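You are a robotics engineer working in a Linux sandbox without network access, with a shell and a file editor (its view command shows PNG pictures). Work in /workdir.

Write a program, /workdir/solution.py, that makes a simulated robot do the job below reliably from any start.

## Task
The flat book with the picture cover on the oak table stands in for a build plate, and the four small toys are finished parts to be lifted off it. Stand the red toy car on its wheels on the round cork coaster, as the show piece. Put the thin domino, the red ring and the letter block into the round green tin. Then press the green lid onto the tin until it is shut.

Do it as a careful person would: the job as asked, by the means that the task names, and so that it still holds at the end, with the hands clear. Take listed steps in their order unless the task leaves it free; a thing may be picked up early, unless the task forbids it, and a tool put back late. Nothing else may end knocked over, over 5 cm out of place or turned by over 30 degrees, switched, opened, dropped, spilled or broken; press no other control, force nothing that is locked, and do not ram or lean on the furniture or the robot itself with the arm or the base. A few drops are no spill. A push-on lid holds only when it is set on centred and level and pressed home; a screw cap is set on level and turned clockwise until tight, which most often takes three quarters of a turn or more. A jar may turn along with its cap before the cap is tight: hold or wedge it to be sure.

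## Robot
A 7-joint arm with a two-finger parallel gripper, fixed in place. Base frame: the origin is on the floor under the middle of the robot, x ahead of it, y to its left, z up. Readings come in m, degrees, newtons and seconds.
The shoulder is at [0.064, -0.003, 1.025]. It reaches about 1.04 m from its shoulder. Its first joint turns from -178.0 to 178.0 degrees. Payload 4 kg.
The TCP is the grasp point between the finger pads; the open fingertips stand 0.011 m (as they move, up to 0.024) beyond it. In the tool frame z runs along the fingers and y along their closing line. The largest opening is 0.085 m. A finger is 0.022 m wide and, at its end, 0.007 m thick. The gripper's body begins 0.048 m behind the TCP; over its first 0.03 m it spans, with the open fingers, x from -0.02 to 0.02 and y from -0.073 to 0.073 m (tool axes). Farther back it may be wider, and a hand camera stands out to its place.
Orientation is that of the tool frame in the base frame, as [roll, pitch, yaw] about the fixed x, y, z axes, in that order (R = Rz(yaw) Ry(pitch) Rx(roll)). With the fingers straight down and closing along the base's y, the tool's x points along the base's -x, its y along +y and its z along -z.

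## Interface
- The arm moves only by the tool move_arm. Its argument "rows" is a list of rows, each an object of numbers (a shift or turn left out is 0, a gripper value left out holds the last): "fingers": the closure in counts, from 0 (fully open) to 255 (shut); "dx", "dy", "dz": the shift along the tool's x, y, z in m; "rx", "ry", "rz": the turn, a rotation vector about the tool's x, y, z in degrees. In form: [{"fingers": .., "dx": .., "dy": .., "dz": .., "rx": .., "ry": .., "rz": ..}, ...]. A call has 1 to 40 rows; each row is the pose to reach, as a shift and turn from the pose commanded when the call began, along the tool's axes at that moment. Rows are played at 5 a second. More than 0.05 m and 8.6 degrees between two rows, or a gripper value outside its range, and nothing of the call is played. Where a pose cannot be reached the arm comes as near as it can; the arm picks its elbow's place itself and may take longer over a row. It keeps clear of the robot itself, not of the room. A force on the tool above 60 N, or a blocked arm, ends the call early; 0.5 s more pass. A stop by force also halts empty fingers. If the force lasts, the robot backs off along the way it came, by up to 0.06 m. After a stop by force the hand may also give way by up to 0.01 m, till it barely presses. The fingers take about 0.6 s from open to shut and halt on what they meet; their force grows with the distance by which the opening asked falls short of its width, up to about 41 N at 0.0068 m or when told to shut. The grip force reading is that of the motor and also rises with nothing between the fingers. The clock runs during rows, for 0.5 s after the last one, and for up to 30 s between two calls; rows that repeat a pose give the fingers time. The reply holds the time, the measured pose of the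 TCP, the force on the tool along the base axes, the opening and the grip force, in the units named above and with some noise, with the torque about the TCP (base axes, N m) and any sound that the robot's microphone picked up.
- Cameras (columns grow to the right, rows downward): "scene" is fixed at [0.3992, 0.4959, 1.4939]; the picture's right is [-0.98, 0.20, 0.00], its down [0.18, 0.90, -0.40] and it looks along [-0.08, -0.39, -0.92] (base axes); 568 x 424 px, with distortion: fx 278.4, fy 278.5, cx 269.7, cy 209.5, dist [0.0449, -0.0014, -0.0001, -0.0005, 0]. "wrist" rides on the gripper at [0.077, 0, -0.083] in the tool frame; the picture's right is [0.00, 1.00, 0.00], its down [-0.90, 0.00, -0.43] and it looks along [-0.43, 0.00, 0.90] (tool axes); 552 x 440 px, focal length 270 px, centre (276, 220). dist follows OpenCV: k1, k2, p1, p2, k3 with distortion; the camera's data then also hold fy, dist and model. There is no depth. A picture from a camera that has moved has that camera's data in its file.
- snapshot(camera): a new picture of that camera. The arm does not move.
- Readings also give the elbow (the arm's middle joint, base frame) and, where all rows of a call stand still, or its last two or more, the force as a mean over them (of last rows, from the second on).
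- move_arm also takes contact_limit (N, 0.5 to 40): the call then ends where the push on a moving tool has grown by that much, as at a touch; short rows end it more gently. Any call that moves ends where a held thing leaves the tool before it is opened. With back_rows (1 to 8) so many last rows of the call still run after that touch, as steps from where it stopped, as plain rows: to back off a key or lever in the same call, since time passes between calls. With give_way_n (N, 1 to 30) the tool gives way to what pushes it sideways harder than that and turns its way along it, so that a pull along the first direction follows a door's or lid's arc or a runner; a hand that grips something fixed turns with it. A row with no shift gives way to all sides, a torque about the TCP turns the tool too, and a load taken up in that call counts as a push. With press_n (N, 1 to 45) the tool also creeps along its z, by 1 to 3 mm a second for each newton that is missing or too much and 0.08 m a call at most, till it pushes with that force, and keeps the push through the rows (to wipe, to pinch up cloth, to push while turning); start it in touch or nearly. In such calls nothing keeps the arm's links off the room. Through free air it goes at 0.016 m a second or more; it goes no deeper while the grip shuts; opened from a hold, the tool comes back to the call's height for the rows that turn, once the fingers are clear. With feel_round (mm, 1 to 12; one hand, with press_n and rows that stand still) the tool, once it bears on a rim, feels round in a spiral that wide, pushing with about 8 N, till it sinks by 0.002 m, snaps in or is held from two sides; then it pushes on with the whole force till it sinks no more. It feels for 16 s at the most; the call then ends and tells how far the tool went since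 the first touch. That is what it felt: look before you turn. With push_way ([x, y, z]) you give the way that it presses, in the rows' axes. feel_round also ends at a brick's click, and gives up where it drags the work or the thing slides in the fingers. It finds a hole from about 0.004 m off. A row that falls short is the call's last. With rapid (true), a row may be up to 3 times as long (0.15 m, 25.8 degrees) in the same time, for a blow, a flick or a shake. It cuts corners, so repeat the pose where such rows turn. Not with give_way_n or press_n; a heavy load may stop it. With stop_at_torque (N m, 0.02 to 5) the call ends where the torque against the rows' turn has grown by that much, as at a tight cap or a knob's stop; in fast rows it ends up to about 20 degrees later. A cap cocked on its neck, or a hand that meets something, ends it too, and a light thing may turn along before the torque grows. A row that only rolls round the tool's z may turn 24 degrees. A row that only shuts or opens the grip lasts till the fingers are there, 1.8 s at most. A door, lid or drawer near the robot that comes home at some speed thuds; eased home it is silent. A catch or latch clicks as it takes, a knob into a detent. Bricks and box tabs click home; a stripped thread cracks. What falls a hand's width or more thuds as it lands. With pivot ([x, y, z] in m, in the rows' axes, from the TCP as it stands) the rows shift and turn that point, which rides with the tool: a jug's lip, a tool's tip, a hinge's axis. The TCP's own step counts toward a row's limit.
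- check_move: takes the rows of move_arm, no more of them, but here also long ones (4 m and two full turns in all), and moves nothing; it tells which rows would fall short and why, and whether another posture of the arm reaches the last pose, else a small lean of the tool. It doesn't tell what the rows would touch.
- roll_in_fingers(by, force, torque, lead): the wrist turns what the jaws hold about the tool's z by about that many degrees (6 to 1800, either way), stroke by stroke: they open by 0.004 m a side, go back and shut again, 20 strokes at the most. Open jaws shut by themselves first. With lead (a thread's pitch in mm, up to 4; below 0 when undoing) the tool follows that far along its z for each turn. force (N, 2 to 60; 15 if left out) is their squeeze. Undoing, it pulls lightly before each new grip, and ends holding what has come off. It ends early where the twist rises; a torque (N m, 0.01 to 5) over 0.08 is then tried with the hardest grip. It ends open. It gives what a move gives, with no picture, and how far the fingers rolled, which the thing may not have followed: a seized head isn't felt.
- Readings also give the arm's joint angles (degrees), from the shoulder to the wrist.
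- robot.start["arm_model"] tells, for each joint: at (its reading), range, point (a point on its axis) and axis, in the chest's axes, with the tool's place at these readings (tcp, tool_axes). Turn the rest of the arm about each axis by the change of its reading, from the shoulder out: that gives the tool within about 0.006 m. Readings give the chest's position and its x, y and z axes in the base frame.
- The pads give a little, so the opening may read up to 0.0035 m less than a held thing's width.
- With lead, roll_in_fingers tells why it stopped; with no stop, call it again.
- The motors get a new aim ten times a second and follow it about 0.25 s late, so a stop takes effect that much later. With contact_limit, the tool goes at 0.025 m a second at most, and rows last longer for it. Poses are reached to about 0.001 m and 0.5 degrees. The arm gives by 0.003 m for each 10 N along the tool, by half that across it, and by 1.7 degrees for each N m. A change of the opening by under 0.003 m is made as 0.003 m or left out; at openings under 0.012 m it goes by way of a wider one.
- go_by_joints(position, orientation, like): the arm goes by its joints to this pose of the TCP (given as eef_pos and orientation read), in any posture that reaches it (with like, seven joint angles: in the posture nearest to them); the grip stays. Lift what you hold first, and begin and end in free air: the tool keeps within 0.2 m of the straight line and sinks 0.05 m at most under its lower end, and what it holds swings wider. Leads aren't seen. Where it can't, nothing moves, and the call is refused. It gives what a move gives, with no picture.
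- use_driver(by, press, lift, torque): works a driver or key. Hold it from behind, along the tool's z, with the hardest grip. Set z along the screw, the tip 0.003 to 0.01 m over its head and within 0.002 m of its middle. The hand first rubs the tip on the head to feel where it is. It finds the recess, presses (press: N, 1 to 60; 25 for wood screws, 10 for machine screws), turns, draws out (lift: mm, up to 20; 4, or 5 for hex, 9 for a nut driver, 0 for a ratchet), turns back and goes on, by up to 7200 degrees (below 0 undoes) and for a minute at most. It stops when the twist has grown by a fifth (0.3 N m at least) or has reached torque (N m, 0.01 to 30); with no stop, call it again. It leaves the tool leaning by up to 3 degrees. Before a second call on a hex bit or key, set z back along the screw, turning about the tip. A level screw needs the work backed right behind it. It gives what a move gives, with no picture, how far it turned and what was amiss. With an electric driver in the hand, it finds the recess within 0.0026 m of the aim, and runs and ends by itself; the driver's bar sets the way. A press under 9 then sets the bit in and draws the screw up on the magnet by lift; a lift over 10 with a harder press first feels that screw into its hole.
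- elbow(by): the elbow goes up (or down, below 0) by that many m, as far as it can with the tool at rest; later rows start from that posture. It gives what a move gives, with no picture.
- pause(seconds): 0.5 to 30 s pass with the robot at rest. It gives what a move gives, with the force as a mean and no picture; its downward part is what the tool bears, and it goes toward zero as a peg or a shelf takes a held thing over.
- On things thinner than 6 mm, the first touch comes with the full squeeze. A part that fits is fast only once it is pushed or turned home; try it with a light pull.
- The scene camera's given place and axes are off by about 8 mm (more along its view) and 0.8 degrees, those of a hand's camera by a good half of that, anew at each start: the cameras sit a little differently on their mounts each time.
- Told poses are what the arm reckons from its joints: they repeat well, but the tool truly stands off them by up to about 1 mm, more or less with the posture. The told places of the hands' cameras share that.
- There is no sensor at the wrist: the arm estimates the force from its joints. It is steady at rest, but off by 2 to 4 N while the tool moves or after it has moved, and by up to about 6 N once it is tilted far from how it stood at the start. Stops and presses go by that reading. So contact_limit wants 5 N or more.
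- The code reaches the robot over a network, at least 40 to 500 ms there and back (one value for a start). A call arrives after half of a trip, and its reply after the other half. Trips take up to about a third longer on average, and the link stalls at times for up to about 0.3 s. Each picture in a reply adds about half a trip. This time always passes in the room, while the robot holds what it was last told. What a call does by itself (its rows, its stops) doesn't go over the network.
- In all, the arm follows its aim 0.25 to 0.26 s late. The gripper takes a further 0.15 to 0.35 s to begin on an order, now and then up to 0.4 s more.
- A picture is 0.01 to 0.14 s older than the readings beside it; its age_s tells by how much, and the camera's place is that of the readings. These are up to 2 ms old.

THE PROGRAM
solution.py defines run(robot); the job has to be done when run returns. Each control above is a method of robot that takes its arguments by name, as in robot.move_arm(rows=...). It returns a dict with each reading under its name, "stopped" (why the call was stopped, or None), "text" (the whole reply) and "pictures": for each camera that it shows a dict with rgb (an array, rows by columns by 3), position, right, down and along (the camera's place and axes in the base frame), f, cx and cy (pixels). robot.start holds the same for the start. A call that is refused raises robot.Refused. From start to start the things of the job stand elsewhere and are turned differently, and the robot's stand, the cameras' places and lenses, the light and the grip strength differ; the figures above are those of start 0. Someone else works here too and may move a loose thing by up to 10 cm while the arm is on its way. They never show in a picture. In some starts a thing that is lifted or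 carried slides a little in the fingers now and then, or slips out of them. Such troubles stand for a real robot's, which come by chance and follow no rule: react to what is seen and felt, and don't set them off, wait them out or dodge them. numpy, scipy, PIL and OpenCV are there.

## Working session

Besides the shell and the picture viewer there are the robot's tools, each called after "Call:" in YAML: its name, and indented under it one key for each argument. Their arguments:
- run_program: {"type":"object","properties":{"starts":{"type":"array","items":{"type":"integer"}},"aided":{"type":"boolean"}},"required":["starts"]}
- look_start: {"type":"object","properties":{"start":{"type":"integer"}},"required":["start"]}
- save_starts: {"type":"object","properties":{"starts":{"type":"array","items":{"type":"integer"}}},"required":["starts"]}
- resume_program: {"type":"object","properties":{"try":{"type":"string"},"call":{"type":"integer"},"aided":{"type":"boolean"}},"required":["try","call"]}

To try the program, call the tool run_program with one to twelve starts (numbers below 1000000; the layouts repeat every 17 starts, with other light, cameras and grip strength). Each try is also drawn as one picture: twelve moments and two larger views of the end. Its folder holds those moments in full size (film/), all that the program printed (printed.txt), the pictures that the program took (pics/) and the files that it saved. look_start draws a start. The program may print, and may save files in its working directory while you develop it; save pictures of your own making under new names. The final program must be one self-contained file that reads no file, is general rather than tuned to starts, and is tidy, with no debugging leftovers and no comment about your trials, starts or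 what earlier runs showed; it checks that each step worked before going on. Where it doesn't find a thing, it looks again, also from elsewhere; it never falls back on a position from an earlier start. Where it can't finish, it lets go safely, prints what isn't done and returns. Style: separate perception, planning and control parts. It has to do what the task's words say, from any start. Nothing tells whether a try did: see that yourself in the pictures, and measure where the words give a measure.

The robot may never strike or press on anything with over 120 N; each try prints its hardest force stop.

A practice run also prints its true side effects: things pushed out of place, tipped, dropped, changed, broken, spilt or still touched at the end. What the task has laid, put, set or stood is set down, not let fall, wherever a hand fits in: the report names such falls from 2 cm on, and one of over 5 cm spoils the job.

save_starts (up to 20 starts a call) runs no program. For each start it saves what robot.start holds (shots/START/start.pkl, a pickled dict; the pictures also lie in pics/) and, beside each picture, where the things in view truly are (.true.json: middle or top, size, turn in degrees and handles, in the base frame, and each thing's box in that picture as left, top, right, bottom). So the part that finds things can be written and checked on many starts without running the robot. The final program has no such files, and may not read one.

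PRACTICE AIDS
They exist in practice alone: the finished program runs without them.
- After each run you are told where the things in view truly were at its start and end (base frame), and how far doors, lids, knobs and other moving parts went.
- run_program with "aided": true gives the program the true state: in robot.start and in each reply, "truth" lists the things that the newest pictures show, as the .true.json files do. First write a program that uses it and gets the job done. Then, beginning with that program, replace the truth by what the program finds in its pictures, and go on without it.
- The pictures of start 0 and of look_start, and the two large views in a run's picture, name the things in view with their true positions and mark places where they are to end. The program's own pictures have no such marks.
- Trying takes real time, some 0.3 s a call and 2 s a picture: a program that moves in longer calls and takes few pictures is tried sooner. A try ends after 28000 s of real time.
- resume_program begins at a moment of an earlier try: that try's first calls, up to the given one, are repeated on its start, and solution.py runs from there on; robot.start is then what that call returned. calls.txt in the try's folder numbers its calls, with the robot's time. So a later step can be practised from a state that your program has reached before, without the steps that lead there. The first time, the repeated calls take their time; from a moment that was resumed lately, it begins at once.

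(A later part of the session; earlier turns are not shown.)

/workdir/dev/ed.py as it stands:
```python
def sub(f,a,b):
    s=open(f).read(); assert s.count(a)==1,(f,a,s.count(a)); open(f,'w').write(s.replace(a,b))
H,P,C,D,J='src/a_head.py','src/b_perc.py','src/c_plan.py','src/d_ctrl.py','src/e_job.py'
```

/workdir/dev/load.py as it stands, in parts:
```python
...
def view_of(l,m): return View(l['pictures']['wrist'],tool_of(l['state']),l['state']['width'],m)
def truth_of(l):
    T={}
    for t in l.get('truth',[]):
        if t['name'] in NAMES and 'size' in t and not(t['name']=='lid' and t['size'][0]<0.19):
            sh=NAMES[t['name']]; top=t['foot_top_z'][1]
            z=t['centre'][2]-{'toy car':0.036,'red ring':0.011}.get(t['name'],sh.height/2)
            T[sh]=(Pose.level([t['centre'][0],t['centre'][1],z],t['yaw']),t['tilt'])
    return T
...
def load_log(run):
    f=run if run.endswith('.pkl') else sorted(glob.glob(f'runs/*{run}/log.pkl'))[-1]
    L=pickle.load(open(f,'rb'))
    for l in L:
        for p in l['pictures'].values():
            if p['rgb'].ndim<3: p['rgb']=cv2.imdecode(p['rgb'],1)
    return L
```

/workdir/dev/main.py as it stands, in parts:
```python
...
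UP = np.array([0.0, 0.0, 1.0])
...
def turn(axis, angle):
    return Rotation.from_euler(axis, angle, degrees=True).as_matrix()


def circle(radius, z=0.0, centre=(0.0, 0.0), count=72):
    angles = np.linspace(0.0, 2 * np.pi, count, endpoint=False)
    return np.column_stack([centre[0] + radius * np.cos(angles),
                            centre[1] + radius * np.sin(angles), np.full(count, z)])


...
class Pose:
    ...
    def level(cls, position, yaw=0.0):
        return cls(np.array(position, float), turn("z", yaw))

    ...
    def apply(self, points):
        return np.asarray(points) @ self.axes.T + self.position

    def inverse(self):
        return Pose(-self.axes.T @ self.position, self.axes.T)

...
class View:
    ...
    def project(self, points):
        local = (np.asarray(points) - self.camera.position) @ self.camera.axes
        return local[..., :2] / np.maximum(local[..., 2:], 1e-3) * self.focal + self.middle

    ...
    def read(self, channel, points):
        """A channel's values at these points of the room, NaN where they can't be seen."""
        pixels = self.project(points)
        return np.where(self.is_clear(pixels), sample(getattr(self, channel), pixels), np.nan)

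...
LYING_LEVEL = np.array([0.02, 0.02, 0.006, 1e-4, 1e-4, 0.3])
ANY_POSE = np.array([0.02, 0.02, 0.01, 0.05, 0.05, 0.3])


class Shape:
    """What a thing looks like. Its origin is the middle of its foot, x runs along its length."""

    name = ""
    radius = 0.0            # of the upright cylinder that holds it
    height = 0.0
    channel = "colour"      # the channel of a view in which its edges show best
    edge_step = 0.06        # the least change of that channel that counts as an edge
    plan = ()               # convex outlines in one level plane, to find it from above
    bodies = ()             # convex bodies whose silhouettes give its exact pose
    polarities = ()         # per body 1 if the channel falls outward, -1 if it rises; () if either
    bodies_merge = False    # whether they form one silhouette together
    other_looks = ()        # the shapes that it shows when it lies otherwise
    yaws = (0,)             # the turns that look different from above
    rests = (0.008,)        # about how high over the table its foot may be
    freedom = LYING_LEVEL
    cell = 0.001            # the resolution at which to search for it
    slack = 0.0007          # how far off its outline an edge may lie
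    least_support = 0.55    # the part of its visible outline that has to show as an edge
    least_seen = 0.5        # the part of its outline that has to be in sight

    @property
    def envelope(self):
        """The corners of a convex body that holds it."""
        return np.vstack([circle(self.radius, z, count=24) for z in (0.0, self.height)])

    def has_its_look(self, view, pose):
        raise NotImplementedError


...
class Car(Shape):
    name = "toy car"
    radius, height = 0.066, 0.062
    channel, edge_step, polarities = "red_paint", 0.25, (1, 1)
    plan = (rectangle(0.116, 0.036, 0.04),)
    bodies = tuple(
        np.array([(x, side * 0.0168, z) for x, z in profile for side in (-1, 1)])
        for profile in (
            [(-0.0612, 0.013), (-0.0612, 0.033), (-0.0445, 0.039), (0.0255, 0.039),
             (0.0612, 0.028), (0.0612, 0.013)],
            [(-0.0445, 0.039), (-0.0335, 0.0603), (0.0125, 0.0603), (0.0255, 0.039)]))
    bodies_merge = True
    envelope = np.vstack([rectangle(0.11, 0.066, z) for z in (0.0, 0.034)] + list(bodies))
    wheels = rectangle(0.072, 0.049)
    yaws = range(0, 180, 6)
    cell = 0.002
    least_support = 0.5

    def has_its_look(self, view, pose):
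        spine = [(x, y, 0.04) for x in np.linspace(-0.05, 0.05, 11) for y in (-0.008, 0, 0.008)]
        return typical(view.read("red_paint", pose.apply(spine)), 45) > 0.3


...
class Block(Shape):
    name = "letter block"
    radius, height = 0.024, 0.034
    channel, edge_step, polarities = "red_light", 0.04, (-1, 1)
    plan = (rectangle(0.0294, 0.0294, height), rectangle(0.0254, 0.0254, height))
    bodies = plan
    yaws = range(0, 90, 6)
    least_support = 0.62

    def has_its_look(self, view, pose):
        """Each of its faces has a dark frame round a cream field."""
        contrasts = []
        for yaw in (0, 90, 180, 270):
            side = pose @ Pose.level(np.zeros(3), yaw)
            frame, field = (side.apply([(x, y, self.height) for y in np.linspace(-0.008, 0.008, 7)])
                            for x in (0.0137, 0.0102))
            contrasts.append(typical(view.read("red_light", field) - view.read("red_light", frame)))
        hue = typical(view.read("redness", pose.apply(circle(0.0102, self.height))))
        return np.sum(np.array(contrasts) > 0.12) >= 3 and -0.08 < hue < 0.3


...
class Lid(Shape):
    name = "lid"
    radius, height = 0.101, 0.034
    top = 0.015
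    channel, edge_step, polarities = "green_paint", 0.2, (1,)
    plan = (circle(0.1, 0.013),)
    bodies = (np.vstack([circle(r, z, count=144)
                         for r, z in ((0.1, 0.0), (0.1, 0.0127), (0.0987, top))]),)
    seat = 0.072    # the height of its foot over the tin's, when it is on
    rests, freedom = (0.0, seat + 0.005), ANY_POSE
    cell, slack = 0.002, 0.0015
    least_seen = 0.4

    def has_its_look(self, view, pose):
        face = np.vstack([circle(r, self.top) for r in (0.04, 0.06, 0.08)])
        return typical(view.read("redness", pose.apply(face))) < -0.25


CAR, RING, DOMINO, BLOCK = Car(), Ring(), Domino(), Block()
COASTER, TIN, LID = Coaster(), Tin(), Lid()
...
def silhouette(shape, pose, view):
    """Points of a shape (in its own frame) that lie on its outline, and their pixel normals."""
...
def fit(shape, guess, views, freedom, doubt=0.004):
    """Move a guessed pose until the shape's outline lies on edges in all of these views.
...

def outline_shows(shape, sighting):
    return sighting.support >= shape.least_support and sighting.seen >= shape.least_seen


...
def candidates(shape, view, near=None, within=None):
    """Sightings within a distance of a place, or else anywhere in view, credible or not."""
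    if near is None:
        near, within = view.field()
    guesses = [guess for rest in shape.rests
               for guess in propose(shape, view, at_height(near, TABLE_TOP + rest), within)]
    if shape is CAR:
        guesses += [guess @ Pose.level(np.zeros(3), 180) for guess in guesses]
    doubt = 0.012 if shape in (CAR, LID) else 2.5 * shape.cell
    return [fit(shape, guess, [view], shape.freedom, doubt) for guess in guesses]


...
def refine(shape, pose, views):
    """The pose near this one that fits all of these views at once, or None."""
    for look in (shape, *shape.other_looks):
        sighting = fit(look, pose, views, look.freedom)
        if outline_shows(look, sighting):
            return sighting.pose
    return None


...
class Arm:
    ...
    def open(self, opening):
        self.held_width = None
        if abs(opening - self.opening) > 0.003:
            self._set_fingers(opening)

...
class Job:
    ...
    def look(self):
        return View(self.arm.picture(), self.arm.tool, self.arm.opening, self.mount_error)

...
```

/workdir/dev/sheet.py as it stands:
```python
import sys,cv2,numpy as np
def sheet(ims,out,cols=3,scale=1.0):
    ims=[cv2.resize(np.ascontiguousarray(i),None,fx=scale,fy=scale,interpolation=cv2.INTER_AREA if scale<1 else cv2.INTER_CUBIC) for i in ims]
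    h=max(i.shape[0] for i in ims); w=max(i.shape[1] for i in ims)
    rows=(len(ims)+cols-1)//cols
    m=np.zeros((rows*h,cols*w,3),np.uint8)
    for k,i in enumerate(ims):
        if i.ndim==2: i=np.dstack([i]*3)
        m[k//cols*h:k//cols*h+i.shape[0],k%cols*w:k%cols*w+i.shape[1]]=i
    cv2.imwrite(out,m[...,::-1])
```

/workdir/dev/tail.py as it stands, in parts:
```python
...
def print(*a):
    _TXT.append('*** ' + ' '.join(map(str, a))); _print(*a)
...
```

```bash
cd /workdir && python - <<'EOF'
import sys; sys.path.insert(0,'dev')
from ed import *
sub(P,'''    yaws = range(0, 90, 6)
    least_support = 0.62
''','''    yaws = range(0, 90, 6)
    rests = (0.002, 0.015)
    least_support = 0.62
''')
sub(P,'''ANY_POSE = np.array([0.02, 0.02, 0.01, 0.05, 0.05, 0.3])
''','''NEARLY_LEVEL = np.array([0.02, 0.02, 0.01, 0.05, 0.05, 0.3])
PROPPED_UP = np.array([0.02, 0.02, 0.01, 0.3, 0.3, 0.3])
''')
sub(P,"(0.0, seat + 0.005), ANY_POSE\n","(0.0, seat + 0.005), NEARLY_LEVEL\n    may_be_propped = True\n")
sub(P,'''    freedom = LYING_LEVEL
''','''    freedom = LYING_LEVEL
    may_be_propped = False  # whether to reckon with its resting aslant on something
''')
sub(P,'''    cell = 0.002
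    least_support = 0.5
''','''    may_be_propped = True
    cell = 0.002
    least_support = 0.5
''')
sub(P,'''def outline_shows(''','''def fit_resting(shape, guess, views, doubt=0.004):
    """Fit a shape as it usually lies, or else aslant, where that fits clearly better."""
    usual = fit(shape, Pose.level(guess.position, guess.yaw), views, shape.freedom, doubt)
    if not shape.may_be_propped or not 0.2 < usual.support < 0.85 and guess.tilt < 1:
        return usual
    aslant = fit(shape, usual.pose if guess.tilt < 1 else guess, views, PROPPED_UP, doubt)
    return aslant if aslant.support > usual.support + 0.15 else usual


def outline_shows(''')
sub(P,"    return [fit(shape, guess, [view], shape.freedom, doubt) for guess in guesses]","    return [fit_resting(shape, guess, [view], doubt) for guess in guesses]")
sub(P,"        sighting = fit(look, pose, views, look.freedom)\n","        sighting = fit_resting(look, pose, views)\n")
EOF
cat > dev/t15.py <<'EOF'
from load import *
for run,name,sh in (('023_start53','toy car',CAR),('023_start51','lid',LID),('023_start57','lid',LID),('016_start12','lid',LID),('017_start12','lid',LID)):
  print(run)
  for i,l in enumerate(load_log(run)[:24 if sh is CAR else 99]):
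    T=truth_of(l)
    for n,near,w,p in l.get('finds',[]):
        if n==name and sh in T and T[sh][1]>3:
            v=view_of(l,l['mount']); t=time.time()
            C=sorted(candidates(sh,v,near,w),key=lambda s:-s.support)[:2]
            print(i,l['tag'][-24:],'ttilt',T[sh][1],*[f"| {((s.pose.apply([0,0,{CAR:.036,LID:.017}[sh]])-T[sh][0].apply([0,0,{CAR:.036,LID:.017}[sh]]))*1000).round(1)} tilt {s.pose.tilt:.0f} yaw {s.pose.yaw:.0f} sup {s.support:.2f}" for s in C],f'{time.time()-t:.1f}s')
EOF
python dev/t15.py
```

```text
023_start53
10 ing>locate:car>look_from ttilt 17 | [ 2.4 -4.8  1.9] tilt 0 yaw -141 sup 0.44 | [ 2.5 -2.7 -0.4] tilt 0 yaw 37 sup 0.35 0.5s
11 ing>locate:car>look_from ttilt 17 | [ 0.2 -0.6  0.6] tilt 16 yaw 38 sup 0.80 | [ 0.4 -0.3 -0.2] tilt 17 yaw -144 sup 0.55 0.5s
12 ing>locate:car>look_from ttilt 17 | [ 0.6 -0.8 -0.3] tilt 17 yaw 38 sup 0.78 | [ 3.5 -2.8  4.9] tilt 0 yaw -144 sup 0.45 0.5s
13 ing>locate:car>look_from ttilt 17 | [ 0.1 -0.1 -0.7] tilt 16 yaw 38 sup 0.84 | [ 2.5 -4.2 -2.5] tilt 0 yaw -140 sup 0.56 0.5s
15 car>locate:car>look_from ttilt 17 | [ 1.6 -3.8  1.2] tilt 0 yaw -141 sup 0.54 | [ 2.4 -2.6  0.4] tilt 0 yaw 38 sup 0.41 0.4s
16 car>pick:car>measure:car ttilt 17 | [ 0.5 -0.  -0.2] tilt 16 yaw 38 sup 0.71 | [ 1.7 -3.8  2.3] tilt 0 yaw -142 sup 0.41 0.3s
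17 car>locate:car>look_from ttilt 17 | [ 0.2  0.  -0.6] tilt 16 yaw 38 sup 0.85 | [ 1.5 -3.6  0.7] tilt 0 yaw -141 sup 0.54 0.4s
18 car>pick:car>measure:car ttilt 17 | [ 0.3  0.1 -0.3] tilt 17 yaw 38 sup 0.72 | [ 1.4 -3.5  2.3] tilt 0 yaw -142 sup 0.40 0.4s
19 car>locate:car>look_from ttilt 17 | [ 0.6 -0.4  2.7] tilt 15 yaw 38 sup 0.73 | [ 1.7 -3.7  0.9] tilt 0 yaw -141 sup 0.52 0.4s
20 car>pick:car>measure:car ttilt 17 | [ 1.5 -3.6  2.4] tilt 0 yaw -142 sup 0.45 | [ 2.2 -2.1  1.1] tilt 0 yaw 37 sup 0.32 0.4s
21 car>locate:car>look_from ttilt 17 | [ 0.5 -0.2 -0.5] tilt 16 yaw 38 sup 0.86 | [ 1.7 -3.9  0.9] tilt 0 yaw -141 sup 0.53 0.4s
22 car>pick:car>measure:car ttilt 17 | [ 1.2 -3.8  2.4] tilt 0 yaw -142 sup 0.44 | [ 2.1 -2.3  0.7] tilt 0 yaw 37 sup 0.27 0.4s
23 ing>locate:car>look_from ttilt 17 | [ 0.6 -0.2 -0.8] tilt 16 yaw 38 sup 0.85 | [ 2.  -3.9  0.7] tilt 0 yaw -141 sup 0.52 0.4s
023_start51
53 tin>locate:lid>look_from ttilt 27 | [-25.2 -19.2   4.3] tilt 12 yaw -2 sup 0.99 | [-25.1 -19.3   4.9] tilt 12 yaw -2 sup 0.99 0.2s
54 lid>locate:lid>look_from ttilt 27 | [-0.1  0.3 -0.4] tilt 26 yaw -6 sup 0.99 | [-0.1  0.3 -0.4] tilt 26 yaw -1 sup 0.99 0.3s
55 tin>pick:lid>measure:lid ttilt 27 | [0.4 1.8 1. ] tilt 28 yaw 9 sup 0.95 | [-0.2  1.4  1.4] tilt 27 yaw -12 sup 0.94 0.2s
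56 n>pick:lid>has_moved:lid ttilt 27 | [-0.4  0.5  1.1] tilt 26 yaw 4 sup 0.96 | [-0.   0.8  1.1] tilt 27 yaw 18 sup 0.95 0.4s
023_start57
52 tin>locate:lid>look_from ttilt 30 | [-21.9 -24.3   6.3] tilt 9 yaw 0 sup 0.99 | [-21.9 -24.3   6.3] tilt 9 yaw 6 sup 0.99 0.2s
53 lid>locate:lid>look_from ttilt 30 | [-19.9 -32.    0.8] tilt 26 yaw -0 sup 1.00 | [-19.8 -31.9   0.8] tilt 26 yaw -5 sup 1.00 0.2s
54 tin>pick:lid>measure:lid ttilt 30 | [-1.3 -0.3  0.5] tilt 30 yaw -5 sup 0.84 | [-1.3 -0.4  0.8] tilt 30 yaw 4 sup 0.82 0.3s
55 lid>locate:lid>look_from ttilt 30 | [-14.7 -27.4   3.1] tilt 18 yaw -4 sup 1.00 | [-14.7 -27.4   3.2] tilt 18 yaw -11 sup 0.99 0.2s
56 tin>pick:lid>measure:lid ttilt 30 | [ -6.5 -36.4   2.5] tilt 25 yaw 0 sup 0.99 | [ -6.7 -35.9   2.5] tilt 25 yaw -3 sup 0.96 0.3s
57 lid>locate:lid>look_from ttilt 30 | [-1.2  0.3 -0.5] tilt 29 yaw 2 sup 1.00 | [-1.5  0.3 -1.4] tilt 29 yaw 2 sup 1.00 0.2s
58 tin>pick:lid>measure:lid ttilt 30 | [0.  1.2 0.1] tilt 31 yaw -15 sup 0.96 | [0.  1.2 0. ] tilt 31 yaw -3 sup 0.95 0.3s
59 n>pick:lid>has_moved:lid ttilt 30 | [-0.4  0.2  0.6] tilt 29 yaw -20 sup 0.95 | [-0.8 -0.1  0.6] tilt 29 yaw -19 sup 0.93 0.4s
016_start12
0 tin>locate:lid>look_from ttilt 30 | [-34.5 -25.    2.3] tilt 23 yaw 4 sup 0.98 | [-34.6 -25.    2.7] tilt 23 yaw -3 sup 0.98 0.2s
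1 lid>locate:lid>look_from ttilt 30 | [ 1.1 -0.1 -0.3] tilt 30 yaw -5 sup 0.99 | [ 1.1 -0.1 -1.4] tilt 30 yaw -0 sup 0.98 0.2s
2 tin>pick:lid>measure:lid ttilt 30 | [1.  0.8 0. ] tilt 31 yaw 17 sup 1.00 | [1.  0.9 0.2] tilt 31 yaw -6 sup 0.99 0.2s
3 n>pick:lid>has_moved:lid ttilt 30 | [0.3 0.  0.4] tilt 30 yaw 2 sup 1.00 | [0.3 0.1 0.4] tilt 30 yaw -3 sup 1.00 0.3s
017_start12
0 tin>locate:lid>look_from ttilt 10 | [-13.4  -8.6   0.4] tilt 5 yaw -4 sup 1.00 | [-13.4  -8.6   0.6] tilt 5 yaw -0 sup 1.00 0.2s
1 lid>locate:lid>look_from ttilt 10 | [-3.3 -0.1  0.2] tilt 7 yaw -12 sup 1.00 | [-4.  -1.2  0.1] tilt 6 yaw -0 sup 1.00 0.2s
2 tin>pick:lid>measure:lid ttilt 10 | [-0.3  0.1 -0.4] tilt 10 yaw 2 sup 0.98 | [-0.3  0.1 -0.4] tilt 10 yaw -1 sup 0.98 0.2s
3 n>pick:lid>has_moved:lid ttilt 10 | [-0.1 -0.4 -0.2] tilt 9 yaw -20 sup 1.00 | [-0.1 -0.4 -0.2] tilt 9 yaw -4 sup 1.00 0.3s
```

```bash
cd /workdir && python - <<'EOF'
import sys; sys.path.insert(0,'dev')
from ed import *
s=open(P).read()
a=s.index('def fit_resting('); b=s.index('def outline_shows(')
s=s[:a]+'''def fit_resting(shape, guess, views, doubt=0.004):
    """Fit a shape as it usually lies, or else aslant, where that fits clearly better."""
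    usual = fit(shape, Pose.level(guess.position, guess.yaw), views, shape.freedom, doubt)
    if guess.tilt > 1:
        starts = [guess]
    elif shape.may_be_propped and 0.2 < usual.support < 0.75:
        middle = Pose.level(shape.height / 2 * UP)
        starts = [usual.pose @ middle @ Pose(np.zeros(3), turn("x", roll)) @ middle.inverse()
                  for roll in (-15, 0, 15)]
    else:
        return usual
    aslant = max((fit(shape, start, views, PROPPED_UP, doubt) for start in starts),
                 key=lambda sighting: sighting.support)
    return aslant if aslant.support > usual.support + 0.15 else usual


'''+s[b:]
open(P,'w').write(s)
EOF
python dev/t15.py | head -14; python dev/bench.py car,block runs/022_*/log.pkl
```

```text
023_start53
10 ing>locate:car>look_from ttilt 17 | [ 0.5 -0.3 -0.2] tilt 16 yaw 38 sup 0.83 | [-15.2 -17.1  30.1] tilt 49 yaw -142 sup 0.49 0.8s
11 ing>locate:car>look_from ttilt 17 | [ 0.2 -0.6  0.7] tilt 16 yaw 38 sup 0.80 | [ 0.4 -0.3 -0.2] tilt 17 yaw -144 sup 0.55 0.8s
12 ing>locate:car>look_from ttilt 17 | [ 0.6 -0.8 -0.1] tilt 17 yaw 38 sup 0.78 | [ 3.5 -2.8  4.9] tilt 0 yaw -144 sup 0.45 0.7s
13 ing>locate:car>look_from ttilt 17 | [ 0.1 -0.1 -0.6] tilt 16 yaw 38 sup 0.84 | [ 2.5 -4.2 -2.5] tilt 0 yaw -140 sup 0.56 0.9s
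15 car>locate:car>look_from ttilt 17 | [ 0.4 -0.3 -0.5] tilt 16 yaw 38 sup 0.83 | [ 1.6 -3.8  1.2] tilt 0 yaw -141 sup 0.54 0.6s
16 car>pick:car>measure:car ttilt 17 | [ 0.5 -0.1 -0.3] tilt 17 yaw 38 sup 0.72 | [ 1.7 -3.8  2.3] tilt 0 yaw -142 sup 0.41 0.6s
17 car>locate:car>look_from ttilt 17 | [ 0.2  0.  -0.6] tilt 16 yaw 38 sup 0.85 | [ 1.5 -3.6  0.7] tilt 0 yaw -141 sup 0.54 0.6s
18 car>pick:car>measure:car ttilt 17 | [ 0.3  0.  -0.4] tilt 17 yaw 38 sup 0.74 | [-37.3 -22.8  -6.4] tilt 29 yaw 35 sup 0.42 0.6s
19 car>locate:car>look_from ttilt 17 | [ 0.4 -0.1 -0.6] tilt 16 yaw 38 sup 0.86 | [ 1.7 -3.7  0.9] tilt 0 yaw -141 sup 0.52 0.7s
20 car>pick:car>measure:car ttilt 17 | [ 0.2 -0.1 -0.1] tilt 17 yaw 38 sup 0.76 | [ 1.5 -3.6  2.4] tilt 0 yaw -142 sup 0.45 0.6s
21 car>locate:car>look_from ttilt 17 | [ 0.5 -0.2 -0.5] tilt 16 yaw 38 sup 0.86 | [ 1.7 -3.9  0.9] tilt 0 yaw -141 sup 0.53 0.7s
22 car>pick:car>measure:car ttilt 17 | [ 0.1 -0.1 -0.4] tilt 17 yaw 38 sup 0.72 | [ 1.2 -3.8  2.4] tilt 0 yaw -142 sup 0.44 0.8s
23 ing>locate:car>look_from ttilt 17 | [ 0.6 -0.2 -0.8] tilt 16 yaw 38 sup 0.85 | [ 2.  -3.9  0.7] tilt 0 yaw -141 sup 0.52 0.8s
== toy car: TP 124 FP 2 FN 2 | xy med/p95 1.7/12.9 z p5/50/95 [-5.2 -1.4  6.1] yaw p95 2.0 support p2/10 [0.62 0.67]
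  FP 022_start43:13(0.58,1.00) 022_start50:23(0.50,0.65)
  FN 022_start37:4(0.36) 022_start40:4(0.32)
  big 022_start34:7([1, -11, -2, 1]) 022_start36:6([2, -10, -5, 2]) 022_start37:6([1, -12, 0, 1]) 022_start37:7([-2, -15, -6, -1]) 022_start37:11([-6, -8, 4, 0]) 022_start37:38([-6, -8, 1, 0]) 022_start38:5([1, 6, -5, -1]) 022_start38:6([-5, -13, -3, -3]) 022_start38:7([0, -12, -4, 0]) 022_start39:6([1, -11, -1, 1]) 022_start39:7([0, -14, -4, 0]) 022_start40:7([1, -11, -5, 0]) 022_start40:13([-13, -2, 2
== letter block: TP 172 FP 4 FN 19 | xy med/p95 1.3/5.2 z p5/50/95 [-6.5 -1.5 20.5] yaw p95 0.7 support p2/10 [0.7  0.77]
  FP 022_start37:1(0.70,1.00) 022_start41:14(0.69,1.00) 022_start42:8(0.63,1.00) 022_start50:14(0.68,1.00)
  FN 022_start34:34 022_start36:36 022_start37:24(0.62) 022_start37:37 022_start38:1(0.71L) 022_start38:4(0.62) 022_start38:34 022_start39:40 022_start40:46 022_start41:5(1.00L) 022_start41:24(0.56) 022_start41:37 022_start42:35 022_start43:31(0.58) 022_start43:37 022_start45:39 022_start48:41 022_start50:1(0.50L) 022_start50:40
  big 022_start34:1([2, -1, 12, 0]) 022_start34:2([3, -6, -9, 0]) 022_start34:29([3, 2, 20, 0]) 022_start36:1([-1, 1, 11, 0]) 022_start36:28([-1, 1, 23, 0]) 022_start36:31([2, 2, 12, 0]) 022_start37:32([3, 2, 16, -1]) 022_start38:29([4, 4, 25, 0]) 022_start39:1([1, -1, 13, 0]) 022_start39:32([1, 0, 24, 0]) 022_start39:35([4, 4, 25, -1]) 022_start40:41([1, 2, 12, -1]) 022_start41:29([1, -1, 14, -1]) 022_
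```

```bash
cd /workdir && cat > dev/t16.py <<'EOF'
from load import *
ims=[]
for run,i,sh in (('022_start36',28,BLOCK),('022_start39',32,BLOCK),('022_start38',29,BLOCK),('022_start43',13,CAR),('022_start37',7,CAR),('022_start38',6,CAR)):
    L=load_log(run); l=L[i]; v=view_of(l,L[-1]['mount']); T=truth_of(l)
    C=sorted(candidates(sh,v),key=lambda s:-s.support)
    print(run,i,l['tag'])
    for s in C[:3]: print('   ',((s.pose.position-T[sh][0].position)*1000).round(1) if sh in T else s.pose.position,round(s.pose.tilt),round(s.pose.yaw),round(s.support,2),round(s.seen,2),sh.has_its_look(v,s.pose))
    k=6 if sh is BLOCK else 2
    im=cv2.resize(v.rgb,None,fx=k,fy=k,interpolation=cv2.INTER_CUBIC)
    for pose,col in ((C[0].pose,(0,255,255)),)+(((T[sh][0],(0,255,0)),) if sh in T else ()):
        for p in v.project(pose.apply(silhouette(sh,pose,v)[0])): cv2.circle(im,tuple(((p+.5)*k-.5).round().astype(int)),1,col,-1)
    c=(v.project(C[0].pose.position+UP*sh.height)*k).astype(int); c=np.clip(c,220,np.array(im.shape[1::-1])-220)
    ims.append(im[c[1]-220:c[1]+220,c[0]-220:c[0]+220])
sheet(ims,'dev/v.png',3)
EOF
python dev/t16.py
```

```text
022_start36 28 is_stowed:block>locate:block>look_from
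    [-0.9  1.2 23.3] 0 39 0.84 1.0 True
    [-2.2  1.1  9.9] 0 39 0.71 1.0 True
    [-92.1  50.3  13.2] 0 66 0.41 0.67 False
022_start39 32 is_stowed:block>locate:block>look_from
    [ 0.6 -0.4 24.4] 0 45 0.76 1.0 True
    [ 0.4 -0.3 14. ] 0 45 0.75 1.0 True
    [-82.2  91.2  10. ] 0 66 0.39 0.52 False
022_start38 29 shut_tin>measure_tin>look_from
    [ 3.7  4.3 25.4] 0 49 0.8 1.0 True
    [ 4.   4.6 27.9] 0 49 0.79 1.0 True
    [-152.1    5.7    4.7] 0 0 0.55 1.0 False
022_start43 13 stow:domino>pick:domino>measure:domino>locate:domino>look_from
    [-29.3 -30.9  -2.7] 32 -116 0.58 1.0 True
    [-39.2 -32.5  -5. ] 21 66 0.54 1.0 True
    [-37.3 -29.5  -3.5] 13 63 0.53 1.0 True
022_start37 7 stand_car>pick:car>measure:car
    [ -1.9 -15.4  -6.3] 34 -91 0.83 1.0 True
    [ -0.2 -12.   -4.9] 60 -91 0.81 1.0 True
    [ 0.2 -0.7 -0.9] 0 90 0.79 1.0 True
022_start38 6 stand_car>pick:car>measure:car>locate:car>look_from
    [ -5.1 -12.8  -2.7] 38 -93 0.76 1.0 True
    [-0.1 -0.3 -1.4] 0 90 0.71 1.0 True
    [-13.   -1.   -2.7] 53 75 0.63 1.0 True
```

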